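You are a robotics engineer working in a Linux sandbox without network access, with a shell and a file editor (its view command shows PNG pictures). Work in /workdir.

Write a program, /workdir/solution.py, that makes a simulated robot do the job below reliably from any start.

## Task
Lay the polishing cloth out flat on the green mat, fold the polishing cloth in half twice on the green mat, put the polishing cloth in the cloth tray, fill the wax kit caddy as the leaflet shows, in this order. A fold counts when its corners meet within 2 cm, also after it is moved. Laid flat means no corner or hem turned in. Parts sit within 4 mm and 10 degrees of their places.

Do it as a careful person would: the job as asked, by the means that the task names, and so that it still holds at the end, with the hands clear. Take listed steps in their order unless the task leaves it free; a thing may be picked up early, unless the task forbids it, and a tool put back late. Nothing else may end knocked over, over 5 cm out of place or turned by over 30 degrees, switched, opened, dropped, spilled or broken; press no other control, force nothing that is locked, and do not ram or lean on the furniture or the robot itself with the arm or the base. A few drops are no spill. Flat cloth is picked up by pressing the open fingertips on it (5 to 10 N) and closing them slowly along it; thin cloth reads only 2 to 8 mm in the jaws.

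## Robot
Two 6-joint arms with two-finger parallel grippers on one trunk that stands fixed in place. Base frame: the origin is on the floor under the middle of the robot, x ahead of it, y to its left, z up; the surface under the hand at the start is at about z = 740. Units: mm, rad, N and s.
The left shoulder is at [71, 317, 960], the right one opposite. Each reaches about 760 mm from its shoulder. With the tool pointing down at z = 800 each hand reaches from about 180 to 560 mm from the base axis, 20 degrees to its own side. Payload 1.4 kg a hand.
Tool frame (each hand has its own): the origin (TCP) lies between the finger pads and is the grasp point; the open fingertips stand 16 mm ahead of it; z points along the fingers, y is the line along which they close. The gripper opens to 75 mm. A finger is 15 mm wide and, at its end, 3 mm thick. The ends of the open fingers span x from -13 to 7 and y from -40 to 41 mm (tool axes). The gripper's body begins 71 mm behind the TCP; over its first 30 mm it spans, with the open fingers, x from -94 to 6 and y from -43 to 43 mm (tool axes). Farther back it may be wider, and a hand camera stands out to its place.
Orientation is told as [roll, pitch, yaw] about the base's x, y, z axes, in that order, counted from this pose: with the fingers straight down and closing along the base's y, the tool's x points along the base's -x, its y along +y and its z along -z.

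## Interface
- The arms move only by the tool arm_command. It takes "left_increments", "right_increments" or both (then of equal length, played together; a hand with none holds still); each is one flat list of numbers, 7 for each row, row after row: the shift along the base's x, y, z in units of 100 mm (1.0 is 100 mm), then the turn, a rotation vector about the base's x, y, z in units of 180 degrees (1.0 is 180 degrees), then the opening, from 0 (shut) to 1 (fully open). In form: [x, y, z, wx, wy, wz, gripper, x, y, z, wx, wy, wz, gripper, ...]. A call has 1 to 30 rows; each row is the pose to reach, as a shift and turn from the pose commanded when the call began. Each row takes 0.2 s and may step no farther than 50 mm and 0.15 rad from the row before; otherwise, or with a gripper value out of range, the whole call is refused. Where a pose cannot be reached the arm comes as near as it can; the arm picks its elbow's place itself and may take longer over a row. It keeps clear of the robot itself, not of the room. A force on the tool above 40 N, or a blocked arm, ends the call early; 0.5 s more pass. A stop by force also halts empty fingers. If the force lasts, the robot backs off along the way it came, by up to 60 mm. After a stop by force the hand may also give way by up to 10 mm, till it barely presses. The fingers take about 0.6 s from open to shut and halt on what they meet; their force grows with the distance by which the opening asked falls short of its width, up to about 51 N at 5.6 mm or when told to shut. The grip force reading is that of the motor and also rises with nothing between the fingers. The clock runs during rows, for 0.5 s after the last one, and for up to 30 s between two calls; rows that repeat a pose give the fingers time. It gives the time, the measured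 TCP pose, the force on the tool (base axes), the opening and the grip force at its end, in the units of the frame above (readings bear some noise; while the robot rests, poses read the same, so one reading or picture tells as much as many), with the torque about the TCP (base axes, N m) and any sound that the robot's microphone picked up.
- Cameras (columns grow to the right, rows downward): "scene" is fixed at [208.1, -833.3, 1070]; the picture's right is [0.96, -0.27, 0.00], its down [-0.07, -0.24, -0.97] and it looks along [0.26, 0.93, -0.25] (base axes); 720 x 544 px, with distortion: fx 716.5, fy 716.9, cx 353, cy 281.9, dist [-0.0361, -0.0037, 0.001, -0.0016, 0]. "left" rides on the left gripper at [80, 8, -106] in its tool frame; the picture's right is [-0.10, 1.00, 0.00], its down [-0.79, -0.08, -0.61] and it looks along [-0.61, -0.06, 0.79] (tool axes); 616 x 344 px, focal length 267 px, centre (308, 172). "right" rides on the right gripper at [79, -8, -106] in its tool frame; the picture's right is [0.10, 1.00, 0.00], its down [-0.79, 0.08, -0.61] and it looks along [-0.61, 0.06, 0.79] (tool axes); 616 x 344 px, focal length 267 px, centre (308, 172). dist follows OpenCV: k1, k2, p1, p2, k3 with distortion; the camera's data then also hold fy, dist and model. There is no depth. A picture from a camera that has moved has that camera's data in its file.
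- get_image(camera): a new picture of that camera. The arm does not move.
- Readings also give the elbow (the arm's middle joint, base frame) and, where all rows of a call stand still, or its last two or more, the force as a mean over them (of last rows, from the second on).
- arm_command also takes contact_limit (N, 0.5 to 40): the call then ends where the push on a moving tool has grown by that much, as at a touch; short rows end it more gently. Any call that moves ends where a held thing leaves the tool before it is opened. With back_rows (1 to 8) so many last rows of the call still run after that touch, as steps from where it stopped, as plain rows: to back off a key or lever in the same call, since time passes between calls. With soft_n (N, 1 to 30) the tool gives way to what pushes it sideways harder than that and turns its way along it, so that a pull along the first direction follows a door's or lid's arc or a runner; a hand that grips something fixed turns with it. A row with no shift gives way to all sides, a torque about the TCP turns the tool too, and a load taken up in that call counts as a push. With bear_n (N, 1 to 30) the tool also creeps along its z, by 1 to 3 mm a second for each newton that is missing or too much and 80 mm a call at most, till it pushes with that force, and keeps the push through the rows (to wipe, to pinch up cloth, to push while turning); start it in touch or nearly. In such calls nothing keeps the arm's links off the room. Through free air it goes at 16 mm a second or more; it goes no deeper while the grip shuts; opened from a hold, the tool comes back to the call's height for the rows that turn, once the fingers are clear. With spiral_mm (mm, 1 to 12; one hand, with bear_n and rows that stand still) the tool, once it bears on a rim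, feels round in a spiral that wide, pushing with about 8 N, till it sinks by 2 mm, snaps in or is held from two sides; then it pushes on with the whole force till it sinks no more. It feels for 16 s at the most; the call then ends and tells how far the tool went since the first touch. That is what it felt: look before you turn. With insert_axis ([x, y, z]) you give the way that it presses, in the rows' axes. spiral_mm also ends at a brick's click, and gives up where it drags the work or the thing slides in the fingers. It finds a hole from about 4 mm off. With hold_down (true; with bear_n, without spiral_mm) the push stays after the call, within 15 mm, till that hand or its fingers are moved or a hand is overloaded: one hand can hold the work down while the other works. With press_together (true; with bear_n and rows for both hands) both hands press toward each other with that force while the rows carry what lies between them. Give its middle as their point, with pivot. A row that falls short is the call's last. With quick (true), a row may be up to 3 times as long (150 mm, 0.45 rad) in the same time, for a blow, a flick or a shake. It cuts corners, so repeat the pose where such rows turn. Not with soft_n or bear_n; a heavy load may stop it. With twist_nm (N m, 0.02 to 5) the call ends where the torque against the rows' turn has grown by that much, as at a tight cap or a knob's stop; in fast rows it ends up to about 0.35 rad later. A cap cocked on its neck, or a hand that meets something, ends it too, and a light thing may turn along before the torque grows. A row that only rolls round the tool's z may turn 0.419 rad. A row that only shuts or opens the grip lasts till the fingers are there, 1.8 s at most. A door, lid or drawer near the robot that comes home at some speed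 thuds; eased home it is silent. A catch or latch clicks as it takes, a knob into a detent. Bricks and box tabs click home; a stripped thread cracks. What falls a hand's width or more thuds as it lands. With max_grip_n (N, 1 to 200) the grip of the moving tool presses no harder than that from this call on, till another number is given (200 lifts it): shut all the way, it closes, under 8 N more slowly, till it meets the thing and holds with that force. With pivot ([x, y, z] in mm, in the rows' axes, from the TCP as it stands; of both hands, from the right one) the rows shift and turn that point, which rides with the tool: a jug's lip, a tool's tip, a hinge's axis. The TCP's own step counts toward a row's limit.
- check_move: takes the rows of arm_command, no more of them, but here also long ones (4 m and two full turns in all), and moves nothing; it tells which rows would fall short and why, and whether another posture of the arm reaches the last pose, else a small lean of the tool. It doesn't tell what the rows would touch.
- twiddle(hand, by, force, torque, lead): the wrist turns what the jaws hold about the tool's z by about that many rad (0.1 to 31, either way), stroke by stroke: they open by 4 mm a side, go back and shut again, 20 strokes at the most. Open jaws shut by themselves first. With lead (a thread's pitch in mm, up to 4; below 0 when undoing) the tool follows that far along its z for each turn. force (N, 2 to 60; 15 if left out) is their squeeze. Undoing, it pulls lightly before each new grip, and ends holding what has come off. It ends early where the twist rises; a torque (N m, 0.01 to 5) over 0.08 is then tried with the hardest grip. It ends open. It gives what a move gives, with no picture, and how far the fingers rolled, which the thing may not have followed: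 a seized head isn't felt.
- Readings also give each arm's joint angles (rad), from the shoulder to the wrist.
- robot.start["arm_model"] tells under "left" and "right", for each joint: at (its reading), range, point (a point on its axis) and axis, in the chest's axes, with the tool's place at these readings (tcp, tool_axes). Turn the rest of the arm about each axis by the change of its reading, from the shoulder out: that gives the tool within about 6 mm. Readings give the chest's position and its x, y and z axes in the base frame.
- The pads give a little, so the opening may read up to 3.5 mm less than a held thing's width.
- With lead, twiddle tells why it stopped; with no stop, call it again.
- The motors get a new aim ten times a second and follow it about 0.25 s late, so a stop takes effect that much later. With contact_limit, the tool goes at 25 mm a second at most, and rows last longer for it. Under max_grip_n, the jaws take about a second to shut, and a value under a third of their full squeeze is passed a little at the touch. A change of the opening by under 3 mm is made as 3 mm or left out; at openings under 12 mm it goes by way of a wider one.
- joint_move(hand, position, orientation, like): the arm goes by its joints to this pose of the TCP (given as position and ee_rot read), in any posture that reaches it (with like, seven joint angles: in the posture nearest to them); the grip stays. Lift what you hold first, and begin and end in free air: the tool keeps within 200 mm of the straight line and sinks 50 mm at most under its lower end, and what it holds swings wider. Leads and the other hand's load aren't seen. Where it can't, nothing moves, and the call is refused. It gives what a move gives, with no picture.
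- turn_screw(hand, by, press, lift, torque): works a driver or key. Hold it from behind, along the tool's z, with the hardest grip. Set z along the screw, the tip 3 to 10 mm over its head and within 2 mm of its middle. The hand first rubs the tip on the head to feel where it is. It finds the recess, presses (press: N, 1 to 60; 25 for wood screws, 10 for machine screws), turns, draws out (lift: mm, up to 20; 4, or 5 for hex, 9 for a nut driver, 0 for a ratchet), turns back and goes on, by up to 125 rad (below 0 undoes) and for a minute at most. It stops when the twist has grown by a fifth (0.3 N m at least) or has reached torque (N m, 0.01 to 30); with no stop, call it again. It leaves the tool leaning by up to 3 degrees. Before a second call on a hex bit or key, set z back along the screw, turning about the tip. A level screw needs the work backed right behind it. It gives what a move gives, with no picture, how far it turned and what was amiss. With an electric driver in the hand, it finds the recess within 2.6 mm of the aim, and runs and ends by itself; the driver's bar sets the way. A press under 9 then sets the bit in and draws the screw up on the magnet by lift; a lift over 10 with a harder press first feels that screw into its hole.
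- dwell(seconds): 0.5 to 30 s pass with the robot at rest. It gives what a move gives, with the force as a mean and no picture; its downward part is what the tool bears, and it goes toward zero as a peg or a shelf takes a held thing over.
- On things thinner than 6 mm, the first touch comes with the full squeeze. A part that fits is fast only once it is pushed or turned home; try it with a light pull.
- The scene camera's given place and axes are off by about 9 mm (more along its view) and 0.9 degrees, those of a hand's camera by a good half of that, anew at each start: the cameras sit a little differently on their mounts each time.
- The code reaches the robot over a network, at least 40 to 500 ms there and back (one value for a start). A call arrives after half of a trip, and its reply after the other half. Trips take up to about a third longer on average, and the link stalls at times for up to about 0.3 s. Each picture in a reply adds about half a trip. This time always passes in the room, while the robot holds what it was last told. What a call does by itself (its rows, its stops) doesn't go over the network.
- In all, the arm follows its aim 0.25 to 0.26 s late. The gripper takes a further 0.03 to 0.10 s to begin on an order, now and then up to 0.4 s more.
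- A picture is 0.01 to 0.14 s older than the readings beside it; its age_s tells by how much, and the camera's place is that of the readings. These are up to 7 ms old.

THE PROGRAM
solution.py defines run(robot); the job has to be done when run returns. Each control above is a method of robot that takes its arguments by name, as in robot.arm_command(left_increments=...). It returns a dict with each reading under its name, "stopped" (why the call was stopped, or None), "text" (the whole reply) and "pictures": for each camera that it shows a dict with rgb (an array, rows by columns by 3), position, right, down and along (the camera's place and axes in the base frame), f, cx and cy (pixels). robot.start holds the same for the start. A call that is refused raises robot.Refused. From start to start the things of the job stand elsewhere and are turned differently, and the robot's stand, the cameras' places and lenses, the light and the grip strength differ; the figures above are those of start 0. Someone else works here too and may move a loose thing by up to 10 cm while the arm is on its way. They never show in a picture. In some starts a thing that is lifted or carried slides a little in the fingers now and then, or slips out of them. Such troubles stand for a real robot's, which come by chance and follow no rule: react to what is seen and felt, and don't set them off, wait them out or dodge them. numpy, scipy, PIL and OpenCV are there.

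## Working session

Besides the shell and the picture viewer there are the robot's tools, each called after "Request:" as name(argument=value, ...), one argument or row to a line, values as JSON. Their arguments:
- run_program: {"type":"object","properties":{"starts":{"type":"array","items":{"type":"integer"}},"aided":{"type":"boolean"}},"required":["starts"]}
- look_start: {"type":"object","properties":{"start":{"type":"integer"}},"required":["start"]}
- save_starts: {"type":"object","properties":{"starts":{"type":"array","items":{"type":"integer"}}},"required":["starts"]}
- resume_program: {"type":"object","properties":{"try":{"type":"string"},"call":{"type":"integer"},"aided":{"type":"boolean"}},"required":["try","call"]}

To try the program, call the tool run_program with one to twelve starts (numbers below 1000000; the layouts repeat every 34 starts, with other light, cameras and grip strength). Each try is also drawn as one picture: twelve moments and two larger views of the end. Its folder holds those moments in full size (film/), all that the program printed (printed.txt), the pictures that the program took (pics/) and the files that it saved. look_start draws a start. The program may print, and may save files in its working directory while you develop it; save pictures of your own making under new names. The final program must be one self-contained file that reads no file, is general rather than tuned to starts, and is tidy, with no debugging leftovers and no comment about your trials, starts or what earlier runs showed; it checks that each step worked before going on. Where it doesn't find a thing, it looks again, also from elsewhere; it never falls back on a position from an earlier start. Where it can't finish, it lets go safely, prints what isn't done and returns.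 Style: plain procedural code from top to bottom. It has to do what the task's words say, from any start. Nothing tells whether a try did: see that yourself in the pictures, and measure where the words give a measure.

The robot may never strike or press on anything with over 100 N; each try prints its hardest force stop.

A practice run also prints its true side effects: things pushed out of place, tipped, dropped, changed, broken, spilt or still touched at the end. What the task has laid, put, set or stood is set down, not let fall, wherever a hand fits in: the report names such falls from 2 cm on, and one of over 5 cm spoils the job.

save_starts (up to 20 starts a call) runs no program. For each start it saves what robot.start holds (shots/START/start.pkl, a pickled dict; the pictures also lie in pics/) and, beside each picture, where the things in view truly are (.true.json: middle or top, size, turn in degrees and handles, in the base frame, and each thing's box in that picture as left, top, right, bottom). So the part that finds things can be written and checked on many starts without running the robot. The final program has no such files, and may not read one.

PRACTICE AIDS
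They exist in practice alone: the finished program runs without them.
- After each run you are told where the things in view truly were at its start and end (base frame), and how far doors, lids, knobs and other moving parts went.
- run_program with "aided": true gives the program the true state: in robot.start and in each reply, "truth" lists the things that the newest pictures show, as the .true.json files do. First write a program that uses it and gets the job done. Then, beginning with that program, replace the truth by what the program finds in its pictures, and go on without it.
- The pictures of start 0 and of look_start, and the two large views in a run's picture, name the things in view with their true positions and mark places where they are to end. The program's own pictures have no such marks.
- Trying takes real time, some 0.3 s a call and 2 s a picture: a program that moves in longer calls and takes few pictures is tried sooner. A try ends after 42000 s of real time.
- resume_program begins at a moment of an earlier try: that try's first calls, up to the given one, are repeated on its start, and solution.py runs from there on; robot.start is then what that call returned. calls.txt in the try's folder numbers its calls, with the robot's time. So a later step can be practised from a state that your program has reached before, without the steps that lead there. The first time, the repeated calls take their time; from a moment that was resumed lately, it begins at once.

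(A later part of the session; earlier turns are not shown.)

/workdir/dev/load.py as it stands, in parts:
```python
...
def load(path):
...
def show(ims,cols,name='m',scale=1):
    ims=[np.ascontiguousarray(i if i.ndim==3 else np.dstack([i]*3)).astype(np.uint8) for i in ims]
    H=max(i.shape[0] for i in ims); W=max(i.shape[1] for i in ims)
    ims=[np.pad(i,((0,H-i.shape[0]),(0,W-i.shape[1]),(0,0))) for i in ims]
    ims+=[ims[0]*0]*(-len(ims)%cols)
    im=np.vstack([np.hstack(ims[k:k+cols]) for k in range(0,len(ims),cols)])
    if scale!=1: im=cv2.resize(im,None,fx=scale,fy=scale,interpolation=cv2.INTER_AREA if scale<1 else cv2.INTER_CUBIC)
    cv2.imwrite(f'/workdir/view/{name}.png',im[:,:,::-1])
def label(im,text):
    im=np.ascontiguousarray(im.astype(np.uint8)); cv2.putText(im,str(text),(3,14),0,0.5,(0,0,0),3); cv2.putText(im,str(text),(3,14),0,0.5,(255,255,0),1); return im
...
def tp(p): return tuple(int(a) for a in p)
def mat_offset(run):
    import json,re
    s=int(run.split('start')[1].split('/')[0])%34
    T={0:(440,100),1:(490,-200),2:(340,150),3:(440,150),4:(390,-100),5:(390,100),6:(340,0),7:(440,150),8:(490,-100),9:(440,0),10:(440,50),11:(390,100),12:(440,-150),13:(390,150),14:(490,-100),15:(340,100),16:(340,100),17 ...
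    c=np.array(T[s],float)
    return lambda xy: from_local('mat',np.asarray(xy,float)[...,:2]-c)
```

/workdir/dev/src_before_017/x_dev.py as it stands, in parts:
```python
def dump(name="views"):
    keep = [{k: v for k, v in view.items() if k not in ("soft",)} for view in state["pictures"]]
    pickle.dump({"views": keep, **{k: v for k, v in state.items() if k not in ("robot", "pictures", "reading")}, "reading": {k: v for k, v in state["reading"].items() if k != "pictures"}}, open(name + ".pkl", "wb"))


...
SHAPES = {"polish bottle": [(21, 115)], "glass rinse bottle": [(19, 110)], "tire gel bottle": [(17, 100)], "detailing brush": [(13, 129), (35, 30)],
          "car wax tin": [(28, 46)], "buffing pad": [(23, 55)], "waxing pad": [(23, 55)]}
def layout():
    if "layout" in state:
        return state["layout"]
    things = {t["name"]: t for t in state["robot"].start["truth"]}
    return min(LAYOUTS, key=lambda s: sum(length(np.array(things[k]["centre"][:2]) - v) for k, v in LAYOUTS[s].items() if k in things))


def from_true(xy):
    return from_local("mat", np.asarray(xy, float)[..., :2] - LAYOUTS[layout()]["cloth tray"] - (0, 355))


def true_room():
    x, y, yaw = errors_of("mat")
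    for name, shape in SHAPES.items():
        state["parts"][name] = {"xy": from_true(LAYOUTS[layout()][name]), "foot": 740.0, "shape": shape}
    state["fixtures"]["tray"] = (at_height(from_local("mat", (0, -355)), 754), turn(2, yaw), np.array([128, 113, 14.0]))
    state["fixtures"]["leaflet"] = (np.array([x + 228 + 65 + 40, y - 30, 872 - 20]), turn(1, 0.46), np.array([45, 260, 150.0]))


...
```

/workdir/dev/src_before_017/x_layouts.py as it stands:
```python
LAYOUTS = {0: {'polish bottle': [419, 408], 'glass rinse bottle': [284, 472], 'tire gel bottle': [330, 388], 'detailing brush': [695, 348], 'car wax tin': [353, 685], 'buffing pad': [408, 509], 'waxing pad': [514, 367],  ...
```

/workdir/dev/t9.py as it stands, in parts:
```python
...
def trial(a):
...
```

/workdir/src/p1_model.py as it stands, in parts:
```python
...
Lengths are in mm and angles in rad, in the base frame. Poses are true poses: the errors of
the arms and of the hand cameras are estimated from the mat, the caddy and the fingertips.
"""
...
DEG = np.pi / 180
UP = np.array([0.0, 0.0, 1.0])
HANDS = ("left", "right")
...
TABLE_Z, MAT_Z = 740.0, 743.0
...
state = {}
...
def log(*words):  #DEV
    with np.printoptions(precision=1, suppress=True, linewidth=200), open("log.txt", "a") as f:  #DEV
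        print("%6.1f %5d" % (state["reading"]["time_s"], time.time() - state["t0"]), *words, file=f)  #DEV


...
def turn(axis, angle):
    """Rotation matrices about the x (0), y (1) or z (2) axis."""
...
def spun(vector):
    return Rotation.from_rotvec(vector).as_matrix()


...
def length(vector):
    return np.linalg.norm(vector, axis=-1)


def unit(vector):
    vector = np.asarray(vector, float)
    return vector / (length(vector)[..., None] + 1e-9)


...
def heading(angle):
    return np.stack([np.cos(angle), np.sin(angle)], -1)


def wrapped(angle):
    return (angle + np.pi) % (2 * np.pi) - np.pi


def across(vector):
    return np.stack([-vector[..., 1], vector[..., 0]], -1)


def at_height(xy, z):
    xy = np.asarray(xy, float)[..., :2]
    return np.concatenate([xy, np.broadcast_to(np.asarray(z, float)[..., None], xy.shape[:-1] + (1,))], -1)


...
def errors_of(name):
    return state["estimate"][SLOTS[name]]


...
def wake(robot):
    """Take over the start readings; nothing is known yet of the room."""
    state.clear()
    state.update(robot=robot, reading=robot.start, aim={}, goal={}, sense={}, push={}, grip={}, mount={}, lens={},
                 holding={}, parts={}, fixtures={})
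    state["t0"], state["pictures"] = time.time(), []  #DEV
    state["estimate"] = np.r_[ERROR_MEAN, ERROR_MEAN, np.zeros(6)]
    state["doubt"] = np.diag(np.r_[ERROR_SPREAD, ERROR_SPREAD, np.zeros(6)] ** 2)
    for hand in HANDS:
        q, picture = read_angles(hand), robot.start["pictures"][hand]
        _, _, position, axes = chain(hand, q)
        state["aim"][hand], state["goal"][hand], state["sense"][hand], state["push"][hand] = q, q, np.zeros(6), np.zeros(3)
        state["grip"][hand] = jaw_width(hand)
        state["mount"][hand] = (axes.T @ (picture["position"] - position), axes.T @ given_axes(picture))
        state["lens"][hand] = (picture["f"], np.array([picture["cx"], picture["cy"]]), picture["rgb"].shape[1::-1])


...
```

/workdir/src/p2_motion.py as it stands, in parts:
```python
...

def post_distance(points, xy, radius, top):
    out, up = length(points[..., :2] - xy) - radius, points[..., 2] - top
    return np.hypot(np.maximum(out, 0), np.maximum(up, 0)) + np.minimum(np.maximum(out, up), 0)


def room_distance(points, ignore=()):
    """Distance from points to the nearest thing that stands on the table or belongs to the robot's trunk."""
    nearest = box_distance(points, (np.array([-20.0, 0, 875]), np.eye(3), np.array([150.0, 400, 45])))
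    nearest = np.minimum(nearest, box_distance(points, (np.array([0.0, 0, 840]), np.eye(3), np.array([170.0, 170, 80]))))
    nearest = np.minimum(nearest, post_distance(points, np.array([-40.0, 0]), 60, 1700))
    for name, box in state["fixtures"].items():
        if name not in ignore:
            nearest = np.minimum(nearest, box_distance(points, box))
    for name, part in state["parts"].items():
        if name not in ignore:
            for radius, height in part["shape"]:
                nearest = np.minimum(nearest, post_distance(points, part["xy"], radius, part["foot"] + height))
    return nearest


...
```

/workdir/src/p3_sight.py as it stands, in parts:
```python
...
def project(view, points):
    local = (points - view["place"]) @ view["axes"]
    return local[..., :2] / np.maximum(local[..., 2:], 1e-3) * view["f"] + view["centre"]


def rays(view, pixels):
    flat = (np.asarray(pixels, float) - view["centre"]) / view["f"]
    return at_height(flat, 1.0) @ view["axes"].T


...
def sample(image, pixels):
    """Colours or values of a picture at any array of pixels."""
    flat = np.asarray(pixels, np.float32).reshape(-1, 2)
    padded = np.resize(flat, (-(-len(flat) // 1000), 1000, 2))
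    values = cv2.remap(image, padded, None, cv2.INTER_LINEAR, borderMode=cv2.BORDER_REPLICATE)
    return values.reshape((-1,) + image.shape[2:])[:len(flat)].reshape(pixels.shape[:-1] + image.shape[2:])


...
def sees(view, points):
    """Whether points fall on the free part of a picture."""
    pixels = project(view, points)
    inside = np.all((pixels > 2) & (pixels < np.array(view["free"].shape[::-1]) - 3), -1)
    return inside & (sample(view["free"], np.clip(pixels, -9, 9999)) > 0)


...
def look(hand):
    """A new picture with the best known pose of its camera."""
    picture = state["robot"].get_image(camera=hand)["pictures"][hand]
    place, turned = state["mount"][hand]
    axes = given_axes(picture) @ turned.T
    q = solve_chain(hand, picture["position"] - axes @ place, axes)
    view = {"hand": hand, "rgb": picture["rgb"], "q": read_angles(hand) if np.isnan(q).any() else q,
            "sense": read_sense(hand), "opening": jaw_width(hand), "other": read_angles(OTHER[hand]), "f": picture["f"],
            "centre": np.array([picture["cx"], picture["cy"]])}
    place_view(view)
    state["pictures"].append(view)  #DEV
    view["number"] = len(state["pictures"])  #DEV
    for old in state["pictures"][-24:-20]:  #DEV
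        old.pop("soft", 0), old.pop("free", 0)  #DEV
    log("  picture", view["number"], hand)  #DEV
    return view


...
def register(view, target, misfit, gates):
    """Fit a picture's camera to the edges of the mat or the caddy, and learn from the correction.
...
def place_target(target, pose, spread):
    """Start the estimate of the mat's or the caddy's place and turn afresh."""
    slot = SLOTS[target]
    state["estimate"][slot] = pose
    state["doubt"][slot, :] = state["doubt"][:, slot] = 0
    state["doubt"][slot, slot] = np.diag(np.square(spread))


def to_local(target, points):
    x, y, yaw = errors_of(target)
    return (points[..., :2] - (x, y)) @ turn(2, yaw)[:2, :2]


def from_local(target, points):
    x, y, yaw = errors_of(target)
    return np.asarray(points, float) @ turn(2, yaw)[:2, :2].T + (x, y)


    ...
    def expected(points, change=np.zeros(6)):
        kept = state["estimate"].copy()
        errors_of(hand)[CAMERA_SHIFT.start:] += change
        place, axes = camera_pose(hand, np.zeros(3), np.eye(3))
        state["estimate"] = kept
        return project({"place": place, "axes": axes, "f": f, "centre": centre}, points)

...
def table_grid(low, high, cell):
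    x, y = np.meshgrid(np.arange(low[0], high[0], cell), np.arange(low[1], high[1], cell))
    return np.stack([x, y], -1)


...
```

View /workdir/view/m.png

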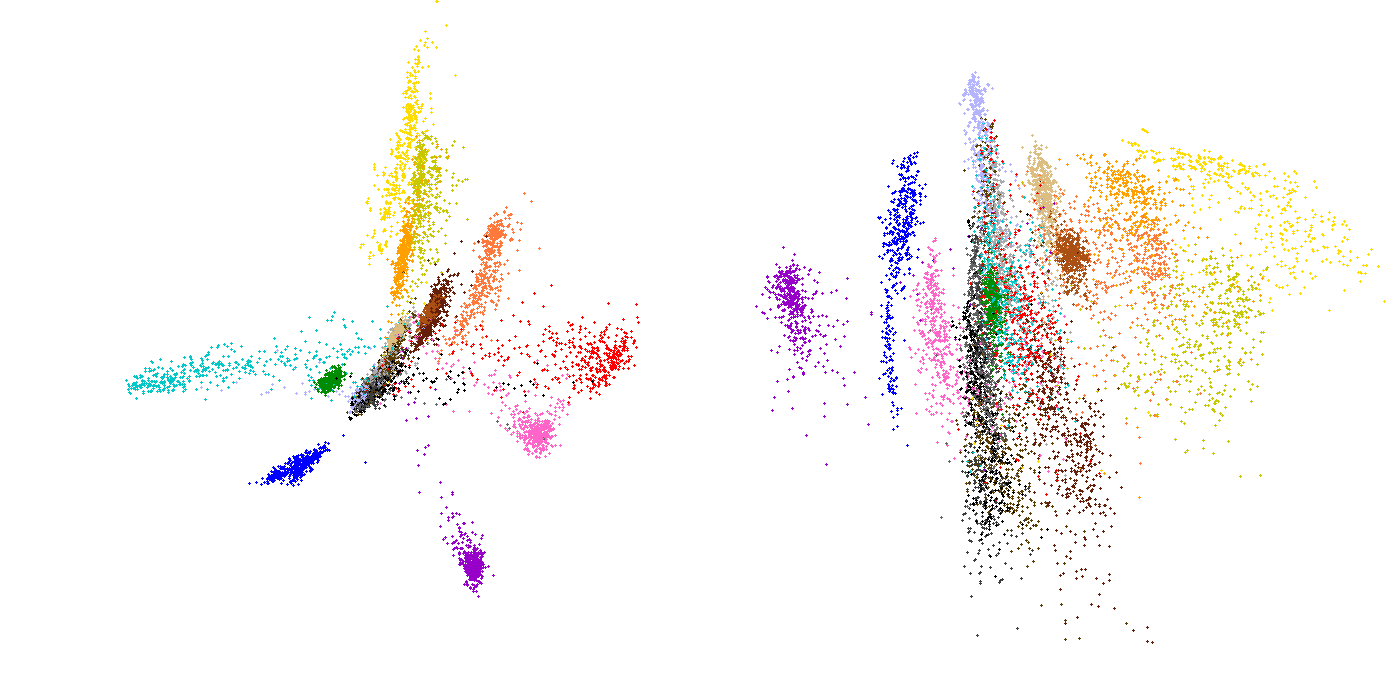

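```bash
cd /workdir; python3 - <<'E'
import json,glob
for s in range(0,34,3):
    T={}
    for f in glob.glob(f'shots/{s}/pics/*.true.json'):
        d=json.load(open(f)); d=d if isinstance(d,list) else d.get('things',d)
        for t in d: T[t['name']]=t
    if s==0:
        print(list(T)); 
        for k in T:
            if 'leaf' in k or 'caddy' in k or 'brush' in k or 'tray' in k: print(T[k])
    print(s,[ (k,T[k]['centre'],T[k].get('size'),T[k].get('yaw_deg',T[k].get('turn'))) for k in T if 'leaf' in k])
E
cat > dev/mkviews.py <<'E'
from load import *
out={}
for s in (0,1,2,4,9,10,13,14,22,24,27,29):
    V=load(f'011_start{s}')
    out[s]=None
print('ok')
E
rm dev/mkviews.py; cat src/p4_cloth_sight.py
```

```text
['polishing cloth', 'green mat', 'tray', 'wax kit caddy', 'polish bottle', 'glass rinse bottle', 'tire gel bottle', 'detailing brush', 'car wax tin', 'buffing pad', 'waxing pad', 'cloth tray']
{'name': 'tray', 'top': [440.0, -255.0, 744.0], 'size': [220.0, 250.0], 'yaw': -90.0}
{'name': 'wax kit caddy', 'centre': [607.0, 544.0, 755.0], 'size': [230.0, 132.0, 30.0], 'yaw': 47.0, 'tilt': 0, 'foot_top_z': [740.0, 770.0], 'box': [257, 232, 381, 291]}
{'name': 'detailing brush', 'centre': [695.0, 348.0, 806.0], 'size': [26.0, 26.0, 125.0], 'yaw': -95.0, 'tilt': 0, 'foot_top_z': [744.0, 869.0], 'box': [231, 305, 242, 326]}
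{'name': 'cloth tray', 'centre': [440.0, -255.0, 754.0], 'size': [226.0, 256.0, 28.0], 'yaw': -90.0, 'tilt': 0, 'foot_top_z': [740.0, 768.0]}
0 []
3 []
6 []
9 []
12 []
15 []
18 []
21 []
24 []
27 []
30 []
33 []
# ---------------------------------------------------------------- seeing the cloth

def cloth_outline(views, spot, radius):
    """The outline of the cloth that lies round a spot, on the mat's plane, at steps of 2 mm, anticlockwise; or None."""
    cell, middle = 1.5, errors_of("mat")[:2]
    grid = table_grid(middle - (300, 480), middle + (300, 380), cell)
    points = at_height(grid, MAT_Z + 2)
    on_mat = np.all(np.abs(to_local("mat", grid)) < MAT_HALF - 4, -1)
    cloth, bare = np.zeros(on_mat.shape, bool), np.zeros(on_mat.shape, bool)
    for view in views:
        colours = sample(view["soft"], np.clip(project(view, points), -9, 9999))
        red, green, blue = np.moveaxis(colours, -1, 0)
        orange = cloth_mask(colours) | (on_mat & (red > green * 1.27) & (red > 70))
        seen = sees(view, points)
        cloth |= seen & orange
        bare |= seen & ~orange & np.where(on_mat, mat_mask(colours), (green > blue * 1.15) | (blue > red * 1.3))
    mask = cv2.morphologyEx((cloth & ~bare).astype(np.uint8), cv2.MORPH_CLOSE, np.ones((3, 3)))
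    mask = cv2.morphologyEx(mask, cv2.MORPH_OPEN, np.ones((3, 3)))
    pieces = cv2.connectedComponents(mask)[1]
    sizes = np.bincount(pieces[length(grid - spot) < radius], minlength=2)[1:] * cell ** 2
    if sizes.max() < 700:
        return None
    outline = cv2.findContours((pieces == 1 + np.argmax(sizes)).astype(np.uint8), cv2.RETR_EXTERNAL, cv2.CHAIN_APPROX_NONE)[0][0]
    outline = grid[0, 0] + cell * outline[::-1, 0]
    outline = gaussian_filter1d(outline, 1.0, axis=0, mode="wrap")
    closed = np.vstack([outline, outline[:1]])
    along = np.r_[0, np.cumsum(length(np.diff(closed, axis=0)))]
    return np.stack([np.interp(np.arange(0, along[-1], 2.0), along, column) for column in closed.T], -1)


def area_of(outline):
    return cv2.contourArea(outline.astype(np.float32))


def tips_of(outline):
    """The outline's peaks: place, sides, outward direction, angle, and how far the sides are from straight."""
    reach = 16
    before, after = np.roll(outline, reach, 0) - outline, np.roll(outline, -reach, 0) - outline
    angle = (bearing(before) - bearing(after)) % (2 * np.pi)
    tips = []
    for index in np.nonzero((angle < 140 * DEG) & (angle == minimum_filter1d(angle, 21, mode="wrap")))[0]:
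        crooked = max(np.abs((outline[(index + way * np.arange(2, reach)) % len(outline)] - outline[index]) @ across(unit(side))).max()
                      for way, side in ((-1, before[index]), (1, after[index])))
        sides = unit([before[index], after[index]])
        tips.append({"xy": outline[index], "sides": sides, "out": -unit(sides.sum(0)), "angle": angle[index], "crooked": crooked})
    return tips


def near_hand():
    return "left" if errors_of("mat")[1] > 20 else "right"


def outward_of(outline):
    return -across(unit(np.roll(outline, -3, 0) - np.roll(outline, 3, 0)))


def unseen_of(views, points):
    """Those points of the mat that no picture shows clearly."""
    shown = [np.all([sees(view, at_height(points + shift, MAT_Z)) for shift in ((4, 4), (4, -4), (-4, 4), (-4, -4))], 0) for view in views]
    return points[~np.any(shown, 0)]


def survey(hand, spot, radius, height):
    """Look down on the mat round a spot, and again where the cloth's border was hidden.

    Gives the outline, those of its tips that lie there in clear view, and the pictures.
    """
    points = spot + table_grid((-240, -240), (241, 241), 30).reshape(-1, 2)
    points = points[(length(points - spot) < radius) & np.all(np.abs(to_local("mat", points)) < MAT_HALF + 35, 1)]
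    views, wanted, hidden = [], points, np.zeros((0, 2))
    for _ in range(4):
        views.append(look_from(hand, at_height(wanted, MAT_Z), at_height(wanted.mean(0) - (30, 0), MAT_Z + height), FULL_OPENING))
        register_on_mat(views[-1])
        outline = cloth_outline(views, spot, radius)
        if outline is None:
            wanted = unseen_of(views, points)
        else:
            hidden = unseen_of(views, outline + 5 * outward_of(outline))
            wanted = hidden[length(hidden - spot) < radius][::4]
            wanted = (wanted[:, None] + [(0, 0), (35, 0), (-35, 0), (0, 35), (0, -35)]).reshape(-1, 2)
        if not len(wanted):
            break
    tips = [] if outline is None else [tip for tip in tips_of(outline)
                                       if length(tip["xy"] - spot) < radius and length(hidden - tip["xy"]).min(initial=99) > 25]
    state.setdefault("surveys", []).append([view["number"] for view in views])  #DEV
    cloth_truth("survey", (hand, OTHER[hand], "scene"))  #DEV
    log("SURVEY", len(state["surveys"]) - 1, hand, len(views), to_local("mat", spot), [(*to_local("mat", tip["xy"]).round().astype(int).tolist(), int(tip["angle"] / DEG), round(float(tip["crooked"]), 1)) for tip in tips])  #DEV
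    return outline, tips, views


def survey_cloth():
    """The cloth's outline and tips, with both hands clear of it."""
    park(OTHER[near_hand()])
    outline, tips, _ = survey(near_hand(), errors_of("mat")[:2], 400, 390)
    if outline is None:
        raise GiveUp("the cloth was not found")
    return outline, tips


def depths_in(outline, points):
    """How far inside the outline the points lie."""
    return np.array([cv2.pointPolygonTest(outline.astype(np.float32), tuple(point), True) for point in points])


def hem_trace(views, outline, tip, guide):
    """How clearly the hem that leaves a corner toward guide runs on across cloth that lies under it."""
    index = np.argmin(length(outline - tip["xy"]))
    chords = unit(outline[(index + np.array([-40, 40])) % len(outline)] - outline[(index + np.array([-4, 4])) % len(outline)])
    side = across(chords[np.argmin(tip["sides"] @ guide)])
    along, aside = np.arange(20, 190, 3.0)[:, None, None], np.arange(-12, 12.1, 0.7)[:, None]
    nearest, best = cKDTree(outline), 0.0
    for way in heading(bearing(side * np.sign(side @ guide)) + np.arange(-12, 13) * DEG):
        points = at_height(tip["xy"] + along * way + aside * across(way), MAT_Z + 3)
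        inside = nearest.query(points[..., :2])[0] > 5
        for view in views:
            colours = sample(view["soft"], np.clip(project(view, points), -9, 9999))
            usable = inside & sees(view, points) & (colours[..., 0] > 1.3 * colours[..., 1])
            usable = usable[:, 4:] & usable[:, :-4]
            shade = np.log(colours.sum(-1))
            step = (shade[:, 4:] - shade[:, :-4]) * usable
            step -= gaussian_filter1d(step, 5, axis=1) / (gaussian_filter1d(1.0 * usable, 5, axis=1) + 1e-6)
            best = max(best, (np.abs((np.clip(step, -0.06, 0.06) * usable).sum(0)) / np.sqrt(np.maximum(usable.sum(0), 20))).max())
    return best


def point_inside(outline, target, depth):
    """The point nearest to a target that lies that deep inside the outline."""
    points = np.vstack([outline - depth * outward_of(outline), target])
    return points[np.argmin(length(points - target) + 20 * np.maximum(depth - 1 - depths_in(outline, points), 0))]


def fit_rectangle(outline):
    """Corners of the least rectangle round the outline, anticlockwise and beginning with a long side."""
    corners = cv2.boxPoints(cv2.minAreaRect(outline.astype(np.float32))).astype(float)
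    if (corners[2] - corners[1]) @ across(corners[1] - corners[0]) < 0:
        corners = corners[::-1]
    return np.roll(corners, int(length(corners[1] - corners[0]) < length(corners[2] - corners[1])), 0)
```

```bash
cd /workdir; cat > src/p7_kit_sight.py <<'E'
# ---------------------------------------------------------------- seeing the wax kit, the tray and the leaflet

# Tones are log red/green, log green/blue and log brightness, counted from those of the table's wood.
PALETTE = {"wood": [(0, 0, 0), (0, 0, -0.5)], "brown": [(0.14, 0.09, -0.25), (0.15, 0.08, -1.05)],
           "grey": [(-0.15, -0.31, -0.8), (-0.11, -0.25, -0.25), (-0.07, -0.2, -1.2)], "white": [(-0.17, -0.32, 0.3)],
           "green": [(-0.31, -0.26, -0.46)], "teal": [(-0.55, -0.2, -0.4), (-0.3, -0.02, -0.4)],
           "red": [(0.85, -0.16, -0.5), (0.52, -0.1, -0.5)], "pink": [(0.62, -0.5, -0.64), (0.36, -0.38, -0.7)],
           "purple": [(0.33, -1.17, -0.45), (0.22, -0.85, -0.4)], "yellow": [(0.02, 0.36, 0), (0.1, 0.72, -0.6)],
           "blue": [(-0.47, -0.69, -0.2)], "orange": [(0.4, 0.31, -0.28), (0.33, 0.1, -0.1)]}

# The parts in the leaflet's order. hole: x, y and radius in the caddy; bands: radius, lower and upper
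# end and colour of each cylinder, from the foot up; grip: the height and width at which it is held.
KIT = {
    "polish bottle": {"hole": (-80.0, 30.0, 22.0), "grip": (110, 24), "label": True,
                      "bands": [(21, 0, 88, "red"), (16, 88, 97, "red"), (12, 97, 115, "grey")]},
    "glass rinse bottle": {"hole": (-20.0, 30.0, 20.0), "grip": (106, 24), "label": True,
                           "bands": [(19, 0, 84, "teal"), (15, 84, 93, "teal"), (12, 93, 110, "white")]},
    "tire gel bottle": {"hole": (37.5, 30.0, 18.0), "grip": (97, 24), "label": True,
                        "bands": [(12, 85, 100, "yellow"), (17, 0, 77, "grey"), (14, 77, 85, "grey")]},
    "detailing brush": {"hole": (88.0, 30.0, 10.5), "grip": (90, 18), "label": False,
                        "bands": [(8.7, 26, 100, "purple"), (9.3, 0, 26, None), (12, 100, 125, None)]},
    "car wax tin": {"hole": (-73.0, -28.0, 28.0), "grip": (43, 56), "label": False,
                    "bands": [(27, 0, 36, "yellow"), (28, 36, 46, "yellow")]},
    "buffing pad": {"hole": (3.0, -28.0, 24.0), "grip": (48, 22), "label": False,
                    "bands": [(23, 0, 26, "grey"), (22.5, 26, 30, "grey"), (11, 30, 55, "grey")]},
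    "waxing pad": {"hole": (76.5, -28.0, 24.0), "grip": (48, 22), "label": False,
                   "bands": [(23, 0, 26, "pink"), (22.5, 26, 30, "grey"), (11, 30, 55, "grey")]}}
CADDY_HALF, CADDY_TOP, HOLE_FLOOR = np.array([115.0, 66.0]), 770.0, 744.0
TRAY_HALF, TRAY_TOP = np.array([128.0, 113.0]), 768.0


def colour_shares(view):
    """How well each pixel matches each colour of the palette, from 0 to 1."""
    if "shares" not in view:
        red, green, blue = np.moveaxis(np.log(view["soft"]), -1, 0)
        tones = np.dstack([red - green, green - blue, np.log(view["soft"].mean(-1))])
        spots, wood = tones[::4, ::4][view["free"][::4, ::4] > 0], state["wood"][view["hand"]]
        for reach in (0.12, 0.08, 0.06):
            near = length(spots[:, :2] - wood[:2]) < reach
            wood = np.median(spots[near], 0) if near.mean() > 0.08 else wood
        state["wood"][view["hand"]] = 0.8 * state["wood"][view["hand"]] + 0.2 * wood
        weights = np.array([1, 1, 0.2], np.float32)
        tones = ((tones - wood) * weights).astype(np.float32)
        distances = np.array([np.min([length(tones - np.float32(tone) * weights) for tone in PALETTE[colour]], 0) for colour in PALETTE])
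        shares = np.exp((distances.min(0) - distances) / 0.025)
        view["shares"] = dict(zip(PALETTE, shares / shares.sum(0)))
    return view["shares"]


def best_fit(score, spread, rounds=9, count=60):
    """The numbers near zero that score best: random trials, drawn ever closer round the best ones."""
    random, middle, root = np.random.default_rng(0), np.zeros(len(spread)), np.diag(spread)
    for _ in range(rounds):
        trials = middle + random.normal(size=(count, len(spread))) @ root.T
        good = trials[np.argsort(-score(trials))[:count // 5]]
        root = np.linalg.cholesky((good - middle).T @ (good - middle) / len(good) + 0.1 * root @ root.T)
        middle = good.mean(0)
    return middle


def colour_peaks(views, colour, z, radius, count):
    """The places at a height where the pictures show most of a colour."""
    cell, middle = 4.0, errors_of("mat")[:2]
    grid = table_grid(middle - (300, 600), middle + (520, 760), cell)
    points, total, number = at_height(grid, z), 0.0, 0.5
    for view in views:
        seen = sees(view, points)
        total, number = total + seen * sample(colour_shares(view)[colour], np.clip(project(view, points), -9, 9999)), number + seen
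    blurred = [cv2.GaussianBlur(np.float32(total / number), (0, 0), size * radius / cell) for size in (0.5, 1.2)]
    score = blurred[0] - 0.7 * blurred[1]
    peaks = np.argwhere((score == cv2.dilate(score, np.ones((9, 9)))) & (score > 0.02))
    return grid[tuple(peaks[np.argsort(-score[tuple(peaks.T)])[:count]].T)]


def box_corners(half, top):
    return np.array(list(itertools.product((-half[0], half[0]), (-half[1], half[1]), (TABLE_Z, top))))


def find_solid(views, colours, corners, yaws, within):
    """Place and turn of a convex thing of these colours, near a point given with its distance; or None."""
    maps = [np.float32((2 * sum(colour_shares(view)[colour] for colour in colours) - 0.8) * view["free"])[::2, ::2] for view in views]

    def cover(poses):
        total, area = np.zeros(len(poses)), np.zeros(len(poses))
        points = at_height(poses, 0)[:, None] + corners @ np.swapaxes(turn(2, poses[:, 2]), 1, 2)
        for view, values in zip(views, maps):
            depth = (points - view["place"]) @ view["axes"][:, 2]
            for index, pixels in enumerate(project(view, points) / 2):
                if depth[index].min() > 40:
                    mask = cv2.fillConvexPoly(np.zeros(values.shape, np.uint8), cv2.convexHull(np.int32(pixels * 16)), 1, shift=4)
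                    pixel_area = (2 * depth[index].mean() / view["f"]) ** 2
                    total[index] += pixel_area * cv2.mean(values, mask)[0] * cv2.countNonZero(mask)
                    area[index] += pixel_area * cv2.countNonZero(mask & view["free"][::2, ::2])
        return total, area

    size = length(corners[:, :2]).max()
    peaks = colour_peaks(views, colours[0], corners[:, 2].mean(), size / 2, 8)
    starts = np.array([(*xy, yaw) for xy in peaks if length(xy - within[0]) < within[1] for yaw in yaws])
    if not len(starts):
        return None
    start = starts[np.argmax(cover(starts)[0])]
    pose = start + best_fit(lambda changes: cover(start + changes)[0], (size / 6, size / 6, 10 * DEG), 9, 40)
    total, area = cover(pose[None])
    log("   solid", colours, to_local("mat", pose), "yaw %.1f" % (pose[2] / DEG), "match %.2f" % (total / area)[0], "area %.2f" % (area[0] / size ** 2))  #DEV
    return pose if total > 0.45 * area and area > 1.5 * size ** 2 else None


def find_tray(views):
    pose = find_solid(views, ["blue"], box_corners(TRAY_HALF, TRAY_TOP), np.arange(-90, 90, 15) * DEG, (from_local("mat", (0, -355)), 300))
    if pose is not None:
        state["fixtures"]["tray"] = (at_height(pose, (TABLE_Z + TRAY_TOP) / 2), turn(2, pose[2]), np.r_[TRAY_HALF, (TRAY_TOP - TABLE_Z) / 2])
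    return pose is not None


def find_leaflet(views):
    """The leaflet leans back on a prop; both are kept as boards that the arms stay clear of."""
    corners = np.array([(x, y, z) for y in (-210, 210) for x, z in ((-96, TABLE_Z), (34, 1005), (96, TABLE_Z))])
    pose = find_solid(views, ["white", "grey"], corners, np.arange(-30, 31, 10) * DEG, (from_local("mat", (330, 20)), 260))
    if pose is not None:
        for name, low in (("leaflet", corners[0]), ("prop", corners[2])):
            edge = corners[1] - low
            state["fixtures"][name] = (at_height(pose, 0) + turn(2, pose[2]) @ ((low + edge / 2) * (1, 0, 1)),
                                       turn(2, pose[2]) @ turn(1, np.arctan2(edge[0], edge[2])), np.array([5, 214, length(edge) / 2 + 4]))
    return pose is not None


def band_gaps(place, ways, name, feet, axes):
    """For each pose of a part and each ray: how far the ray passes outside of the part, and the band that it meets first."""
    radius, low, high = np.float32([band[:3] for band in KIT[name]["bands"]]).T[:, :, None, None]
    origin, ways, axes = np.float32(place - feet), np.float32(ways), np.float32(axes)
    height, rise = np.sum(origin * axes, 1, keepdims=True), axes @ ways.T + 1e-6
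    flat = np.maximum(1 - rise ** 2, 1e-5)
    closest = (height * rise - origin @ ways.T) / flat
    miss = np.maximum(np.sum(origin ** 2, 1, keepdims=True) - height ** 2 - flat * closest ** 2, 0)
    first, last = np.minimum((low - height) / rise, (high - height) / rise), np.maximum((low - height) / rise, (high - height) / rise)
    gaps = np.sqrt(miss + flat * (np.clip(closest, first, last) - closest) ** 2) - radius
    entry = np.where(gaps < 0, np.maximum(first, closest - np.sqrt(np.maximum(radius ** 2 - miss, 0) / flat)), np.inf)
    return gaps.min(0), entry.argmin(0)


def behind_parts(view, ways, beyond, ignore=()):
    """Whether known parts that stand nearer than a distance hide these rays."""
    hidden = np.zeros(len(ways), bool)
    for name, part in state["parts"].items():
        if name not in ignore and length(part["foot"] - view["place"]) < beyond:
            hidden |= band_gaps(view["place"], ways, name, part["foot"][None], part["axis"][None])[0][0] < 2.5
    return hidden


def part_patch(view, name, foot, axis, margin, most):
    """Rays through the pixels round a part, what each of them tells for each band, and the area that each stands for."""
    pixels = table_grid((0, 0), view["free"].shape[::-1], 1)
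    coarse = band_gaps(view["place"], unit(rays(view, pixels[::4, ::4])).reshape(-1, 3), name, foot[None], axis[None])[0]
    depth = (foot + 40 * axis - view["place"]) @ view["axes"][:, 2]
    near = cv2.resize(np.uint8(coarse < margin).reshape(pixels[::4, ::4].shape[:2]), None, fx=4, fy=4, interpolation=cv2.INTER_NEAREST)
    stride = max(1, int(np.sqrt(near.sum() / most) + 0.5))
    column, row = pixels[::stride, ::stride][(near & view["free"])[::stride, ::stride] * (depth > 30) > 0].T
    ways, shares = unit(rays(view, np.c_[column, row])), {colour: share[row, column] for colour, share in colour_shares(view).items()}
    shares["grey"] = shares["white"] = pale = shares["grey"] + shares["white"]
    votes = np.array([0 * pale if colour is None else np.minimum(2 * shares[colour] + 1.3 * KIT[name]["label"] * pale, 2) - 1
                      for _, _, _, colour in KIT[name]["bands"]])
    free = ~behind_parts(view, ways, length(foot - view["place"]), (name,))
    return view["place"], ways[free], votes[:, free], (stride * depth / view["f"]) ** 2


def fit_part(views, name, foot, axis, shifts, turns=(), most=1500):
    """The pose near a guess at which a part fits the pictures best, and how well, from -1 to 1.

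    shifts and turns are the vectors by which the guess may be off; it turns about the part's grip.
    """
    shifts, turns, grip = np.reshape(shifts, (-1, 3)), np.reshape(turns, (-1, 3)), KIT[name]["grip"][0]
    patches = [part_patch(view, name, foot, axis, 8 + 2 * length(shifts).max() + 150 * length(turns).max(initial=0), most) for view in views]
    patches = [patch for patch in patches if len(patch[1])]

    def poses(numbers):
        axes = spun(numbers[:, len(shifts):] @ turns) @ axis
        return foot + numbers[:, :len(shifts)] @ shifts + grip * (axis - axes), axes

    def score(numbers):
        total = -2.0 * np.sum(numbers ** 2, 1)
        for place, ways, votes, area in patches:
            gaps, bands = band_gaps(place, ways, name, *poses(numbers))
            total += area * np.sum((gaps < 0) * votes[bands, np.arange(len(ways))], 1)
        return total

    feet, axes = poses(best_fit(score, np.ones(len(shifts) + len(turns)), 5 + len(shifts) + len(turns), 20 + 10 * len(shifts))[None])
    whole, own, halo = np.zeros(2), np.zeros(2), np.zeros(2)
    for place, ways, votes, area in patches:
        gaps, bands = (result[0] for result in band_gaps(place, ways, name, feet, axes))
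        inside, ring = (gaps < 0) & (votes[bands, np.arange(len(ways))] != 0), (gaps > 3) & (gaps < 8)
        whole += area * np.array([votes[bands, np.arange(len(ways))][inside].sum(), inside.sum()])
        own += area * np.array([votes[0, inside & (bands == 0)].sum(), np.sum(inside & (bands == 0))])
        halo += area * np.array([np.sum(votes[0, ring] > 0.6), ring.sum()])
    match = min(whole[0] / (whole[1] + 150), own[0] / (own[1] + 50) + 0.3) - halo[0] / (halo[1] + 1)
    return feet[0], axes[0], match


def note_part(name, foot, axis=UP):
    state["parts"][name] = {"foot": foot, "axis": axis}


def find_part(views, name):
    """Search the pictures for a part that stands on the table."""
    radius, low, high, colour = KIT[name]["bands"][0]
    rest = HOLE_FLOOR if name == "detailing brush" else TABLE_Z
    state["parts"].pop(name, None)
    taken = np.reshape([part["foot"][:2] for part in state["parts"].values()], (-1, 2))
    fits = [fit_part(views, name, at_height(xy, rest), UP, 12 * np.eye(3)[:2], most=400)
            for xy in colour_peaks(views, colour, rest + (low + high) / 2, radius, 12 if colour == "grey" else 4)]
    fits = [(match, foot) for foot, _, match in fits if length(taken - foot[:2]).min(initial=99) > 30]
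    log("   part", name, [(round(float(match), 2), to_local("mat", foot).round().tolist()) for match, foot in sorted(fits, key=lambda fit: -fit[0])[:3]])  #DEV
    match, foot = max(fits, key=lambda fit: fit[0], default=(0, None))
    if match > 0.45:
        note_part(name, foot)
    return match > 0.45


def caddy_outline(view):
    """Points on the holes' rims and on the caddy's outline as the view has it, each with a point on its lighter side."""
    points, lighter = [], []
    for x, y, radius in (part["hole"] for part in KIT.values()):
        out = heading(np.linspace(0, 2 * np.pi, int(1.2 * radius) + 6, endpoint=False))
        points.append(at_height((x, y) + radius * out, CADDY_TOP))
        lighter.append(out)
    for out in heading(np.arange(4) * np.pi / 2):
        reach, width = np.abs(out) @ CADDY_HALF, np.abs(across(out)) @ CADDY_HALF
        side = reach * out + np.arange(6 - width, width - 5, 7.0)[:, None] * across(out)
        points.append(at_height(side, TABLE_Z if to_local("caddy", view["place"]) @ out > reach else CADDY_TOP))
        lighter.append(np.tile(out, (len(side), 1)))
    points, lighter = np.vstack(points), np.vstack(lighter)
    return [at_height(from_local("caddy", points[:, :2] + shift), points[:, 2]) for shift in (0, lighter)]


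def caddy_edges(view, reach):
    """The caddy's outline points for which the picture has an edge within reach, that edge's pixels and normals, and their share."""
    points, beside = caddy_outline(view)
    shown = sees(view, points) & ~behind_parts(view, unit(points - view["place"]), np.inf)
    points, beside = points[shown], beside[shown]
    pixels = project(view, points)
    along = unit(project(view, points + np.cross(UP, beside - points)) - pixels)
    normals = across(along) * np.sign(np.sum(across(along) * (project(view, beside) - pixels), 1))[:, None]
    steps = np.arange(-reach - 1, reach + 1.01, 0.25)
    shade = np.log(sample(view["soft"], pixels[:, None] + steps[:, None] * normals[:, None]).sum(-1))
    rise = shade[:, 8:] - shade[:, :-8]
    pixels = pixels + steps[4:-4][np.argmax(rise - 0.004 * np.abs(steps[4:-4]), 1)][:, None] * normals
    brown = np.maximum(*[sample(colour_shares(view)["brown"], pixels + step * normals) for step in (-2.5, 2.5)])
    found = (rise.max(1) > 0.1) & (brown > 0.5)
    return points[found], pixels[found], normals[found], found.sum() / max(len(found), 60)


def register_on_caddy(view, reach=6):
    """Correct a picture's camera and the caddy's place by the caddy's edges. Tells whether they are where they were expected."""
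    kept = state["estimate"].copy(), state["doubt"].copy(), view["place"], view["axes"]
    for reach, gates in ((reach, (reach, reach / 2)), (2.5, (2.5, 1.2))):
        points, pixels, normals, _ = caddy_edges(view, reach)
        local = at_height(to_local("caddy", points), points[:, 2])
        state["estimate"], state["doubt"], view["place"], view["axes"] = kept[0].copy(), kept[1].copy(), *kept[2:]
        points = at_height(from_local("caddy", local[:, :2]), local[:, 2])
        if not register(view, "caddy", lambda moved: np.sum((project(moved, points) - pixels) * normals, 1), (8, *gates)):
            break
    else:
        log("    caddy share %.2f" % caddy_edges(view, 1)[3])  #DEV
        if caddy_edges(view, 1)[3] > 0.6:
            note_caddy()
            return True
    state["estimate"], state["doubt"], view["place"], view["axes"] = kept
    return False


def hole_of(name):
    return from_local("caddy", KIT[name]["hole"][:2])


def note_caddy():
    state["fixtures"]["caddy"] = (at_height(errors_of("caddy"), (TABLE_Z + CADDY_TOP) / 2), turn(2, errors_of("caddy")[2]),
                                  np.r_[CADDY_HALF, (CADDY_TOP - TABLE_Z) / 2])
    for name in state["seated"]:
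        note_part(name, at_height(hole_of(name), HOLE_FLOOR))


def find_caddy(views):
    """Search the pictures for the caddy; its holes tell which way round it stands."""
    pose = find_solid(views, ["brown"], box_corners(CADDY_HALF, CADDY_TOP), np.arange(0, 180, 15) * DEG, (from_local("mat", (100, 400)), 450))
    if pose is None:
        return False
    tried = []
    for view, yaw in itertools.product(views, (0, np.pi)):
        place_target("caddy", pose + (0, 0, yaw), (5, 5, 2 * DEG))
        note_caddy()
        tried.append((len(caddy_edges(view, 3)[0]), yaw, view))
    for _, yaw, view in sorted(tried, key=lambda trial: -trial[0])[:4]:
        place_target("caddy", pose + (0, 0, yaw), (5, 5, 2 * DEG))
        note_caddy()
        if register_on_caddy(view):
            return True
    return False

E
python3 - <<'E'
import re
p='/workdir/src/p2_motion.py'; s=open(p).read()
old='''            for radius, height in part["shape"]:
                nearest = np.minimum(nearest, post_distance(points, part["xy"], radius, part["foot"] + height))
'''
new='''            nearest = np.minimum(nearest, part_distance(points, name, part["foot"], part["axis"]))
'''
assert old in s; s=s.replace(old,new)
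old=s[s.index('def post_distance'):s.index('def room_distance')]
new='''def post_distance(out, up):
    """Distance from a cylinder for points that lie so far beyond its side and beyond its end."""
    return np.hypot(np.maximum(out, 0), np.maximum(up, 0)) + np.minimum(np.maximum(out, up), 0)


def part_distance(points, name, foot, axis):
    height = (points - foot) @ axis
    out = length(points - foot - height[..., None] * axis)
    return np.min([post_distance(out - radius, np.maximum(height - high, -height)) for radius, _, high, _ in KIT[name]["bands"]], 0)


'''
s=s.replace(old,new)
s=s.replace('post_distance(points, np.array([-40.0, 0]), 60, 1700))','length(points[..., :2] - (-40, 0)) - 60)')
open(p,'w').write(s)
p='/workdir/src/p1_model.py'; s=open(p).read()
s=s.replace('''holding={}, parts={}, fixtures={})''','''holding={}, parts={}, fixtures={}, seated=[], wood={hand: np.array([0.19, 0.35, 5.0]) for hand in HANDS})''')
open(p,'w').write(s)
p='/workdir/src/x_dev.py'; s=open(p).read()
s=s.replace('''    for name, shape in SHAPES.items():
        state["parts"][name] = {"xy": from_true(LAYOUTS[layout()][name]), "foot": 740.0, "shape": shape}
''','''    state["parts"] = {}
    for name in KIT:
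        note_part(name, at_height(from_true(LAYOUTS[layout()][name]), 744 if "brush" in name else 740))
''')
s=s.replace('if k not in ("soft",)}','if k not in ("soft", "shares")}')
s=re.sub(r'SHAPES = .*?\n\n\n','',s,flags=re.S)
open(p,'w').write(s)
p='/workdir/src/p3_sight.py'; s=open(p).read()
s=s.replace('old.pop("soft", 0), old.pop("free", 0)','old.pop("shares", 0)')
open(p,'w').write(s)
E
grep -n '"shape"\|"xy"\]\|post_distance' src/p[256]*.py | grep -v 'tip\[' | head; cat > dev/t25.py <<'E'
from load import *
import sys
S.log=lambda *w: print(*w)
for s in map(int,sys.argv[1:]):
    V=load(f'011_start{s}'); L=S.LAYOUTS[s]; conv=mat_offset(f'011_start{s}')
    state.update(parts={},fixtures={},seated=[],wood={h:np.array([.19,.35,5.]) for h in HANDS})
    n=len(state['estimate'])
    vs=[v for v in V if v.get('tag')=='parts']; t=time.time()
    print('START',s)
    for name in ("polish bottle","glass rinse bottle","detailing brush","car wax tin","tire gel bottle","waxing pad","buffing pad"):
        ok=find_part(vs,name); print('      ',name,ok,(state['parts'][name]['foot'][:2]-conv(np.array(L[name]))) if ok else to_local('mat',conv(np.array(L[name]))))
    print('t',time.time()-t); t=time.time()
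    ok=find_caddy(vs); print('      caddy',ok,errors_of('caddy')[:2]-conv(np.array(L['wax kit caddy'])),wrapped(errors_of('caddy')[2]-L['caddy yaw']*DEG-errors_of('mat')[2])/DEG)
    print('t',time.time()-t); t=time.time()
    cal=[v for v in V if not v.get('tag')][2:]
    print('      tray',find_tray(cal),'leaflet',find_leaflet(cal),find_leaflet(cal+[v for v in V if v.get('tag') in('parts','leaflet')])); print('t',time.time()-t)
E
cd dev; ./mk.sh; python3 t25.py 0 1
```

```text
src/p2_motion.py:30:def post_distance(out, up):
src/p2_motion.py:38:    return np.min([post_distance(out - radius, np.maximum(height - high, -height)) for radius, _, high, _ in KIT[name]["bands"]], 0)
src/p5_cloth.py:308:        if tips and length(tips[0]["xy"] - held) > least:
src/p5_cloth.py:335:        upper = "left" if (peaks[0]["xy"] - middle) @ across(way) > 0 else "right"
START 0
   part polish bottle [(0.68, [-22.0, 305.0]), (0.4, [333.0, 43.0]), (0.4, [445.0, 46.0])]
       polish bottle True [-1.  -3.2]
   part glass rinse bottle [(0.68, [-157.0, 369.0]), (0.39, [356.0, -32.0]), (0.39, [469.0, -43.0])]
       glass rinse bottle True [-1.1 -2.6]
   part detailing brush [(0.77, [254.0, 246.0]), (0.76, [252.0, 247.0]), (-0.56, [287.0, -57.0])]
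       detailing brush True [-0.8 -1.7]
   part car wax tin [(0.82, [-89.0, 585.0]), (-0.07, [301.0, 739.0]), (-0.09, [-230.0, 741.0])]
       car wax tin True [-2.   0.3]
   part tire gel bottle [(0.54, [249.0, 68.0]), (0.47, [-111.0, 284.0]), (0.43, [269.0, -65.0])]
       tire gel bottle True [ 357.5 -221.9]
   part waxing pad [(0.73, [74.0, 266.0]), (-0.02, [380.0, -3.0]), (-0.11, [394.0, -155.0])]
       waxing pad True [-0.2 -0.6]
   part buffing pad [(0.78, [-33.0, 408.0]), (0.31, [-79.0, 718.0]), (0.26, [-229.0, 174.0])]
       buffing pad True [-1.2 -0.7]
t 2.3569018840789795
   solid ['brown'] [167.1 443.4] yaw 46.5 match 1.06 area 3.01
    caddy points 271 of 293 rms 0.46 surprise 1.0 shift [-4.1  2.2  0.1] turn [-0.1 -0.1 -0.5]
    caddy points 271 of 281 rms 0.43 surprise 0.7 shift [-3.9  1.7  0.1] turn [-0.1 -0.1 -0.5]
    caddy share 0.89
      caddy True [2.5 0.5] 0.4198094180535142
t 0.3623480796813965
   solid ['blue'] [   9.5 -360.6] yaw 2.0 match 1.06 area 6.80
   solid ['white', 'grey'] [350.6 -21.1] yaw 11.7 match 0.80 area 12.93
   solid ['white', 'grey'] [349.4 -20.8] yaw 12.1 match 0.83 area 18.04
      tray True leaflet True True
t 3.9495346546173096
START 1
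   part polish bottle [(0.53, [-34.0, 501.0]), (0.36, [430.0, 152.0]), (0.18, [400.0, -3.0])]
       polish bottle True [-1.3  1.4]
   part glass rinse bottle [(0.62, [-123.0, 551.0]), (0.3, [436.0, 72.0])]
       glass rinse bottle True [-1.6 -0.2]
   part detailing brush [(0.89, [234.0, 276.0]), (-0.66, [343.0, 49.0])]
       detailing brush True [2.2 1.2]
   part car wax tin [(0.93, [-79.0, 278.0]), (0.06, [-244.0, 755.0]), (-0.2, [169.0, 719.0])]
       car wax tin True [0.4 0.5]
   part tire gel bottle [(0.65, [230.0, 357.0]), (0.54, [307.0, 186.0]), (0.32, [310.0, 40.0])]
       tire gel bottle True [-1.7  0.5]
   part waxing pad [(0.7, [-128.0, 388.0]), (-0.14, [458.0, -53.0]), (-0.51, [363.0, 196.0])]
       waxing pad True [-0.1  0.8]
   part buffing pad [(0.87, [-56.0, 419.0]), (0.41, [-192.0, 719.0]), (0.32, [-100.0, 720.0])]
       buffing pad True [-1.   1.1]
t 2.3627893924713135
   solid ['brown'] [105.5 377.8] yaw 84.3 match 0.85 area 5.51
    caddy points 252 of 287 rms 0.38 surprise 0.8 shift [ 0.2  0.1 -0.4] turn [-0.  -0.2 -0. ]
    caddy points 268 of 268 rms 0.35 surprise 0.5 shift [ 0.8 -0.1 -0.1] turn [-0.  -0.1  0. ]
    caddy share 0.85
      caddy True [2.5 0.9] 0.02293765006719379
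t 0.4549083709716797
   solid ['blue'] [  13.2 -363. ] yaw -0.0 match 0.98 area 6.95
   solid ['white', 'grey'] [395.9  84.8] yaw 1.9 match 0.74 area 8.50
   solid ['white', 'grey'] [396.3  84.8] yaw 1.5 match 0.79 area 17.00
      tray True leaflet True True
t 3.6895649433135986
```

```bash
cd /workdir/dev; cat > t26.py <<'E'
from load import *
S.log=lambda *w: None
ims=[]
for s in (0,1,4,9,13,22):
    V=load(f'011_start{s}')
    state.update(parts={},fixtures={},seated=[],wood={h:np.array([.19,.35,5.]) for h in HANDS})
    C=box_corners(TRAY_HALF,768); P=at_height(from_local('mat',C[:,:2]+(0,-355)),C[:,2])
    vs=sorted([v for v in V[2:]],key=lambda v:-sees(v,P).mean()+length(v['place']-P.mean(0))/5000)[:2]
    for v in vs:
        px=project(v,P); lo=np.clip(px.mean(0)-(130,90),0,(616-260,344-180)).astype(int)
        im=cv2.resize(v['rgb'][lo[1]:lo[1]+180,lo[0]:lo[0]+260],None,fx=1.6,fy=1.6,interpolation=cv2.INTER_CUBIC)
        for p,c in zip(px,C): cv2.circle(im,tp((p-lo)*1.6),2,(255,0,0) if c[2]>750 else (0,255,0),-1)
        ims.append(label(im,f"{s} {v['number']} {v['hand']} {sees(v,P).mean():.1f}"))
show(ims,4)
E
python3 t26.py
```

```text
(no output)
```

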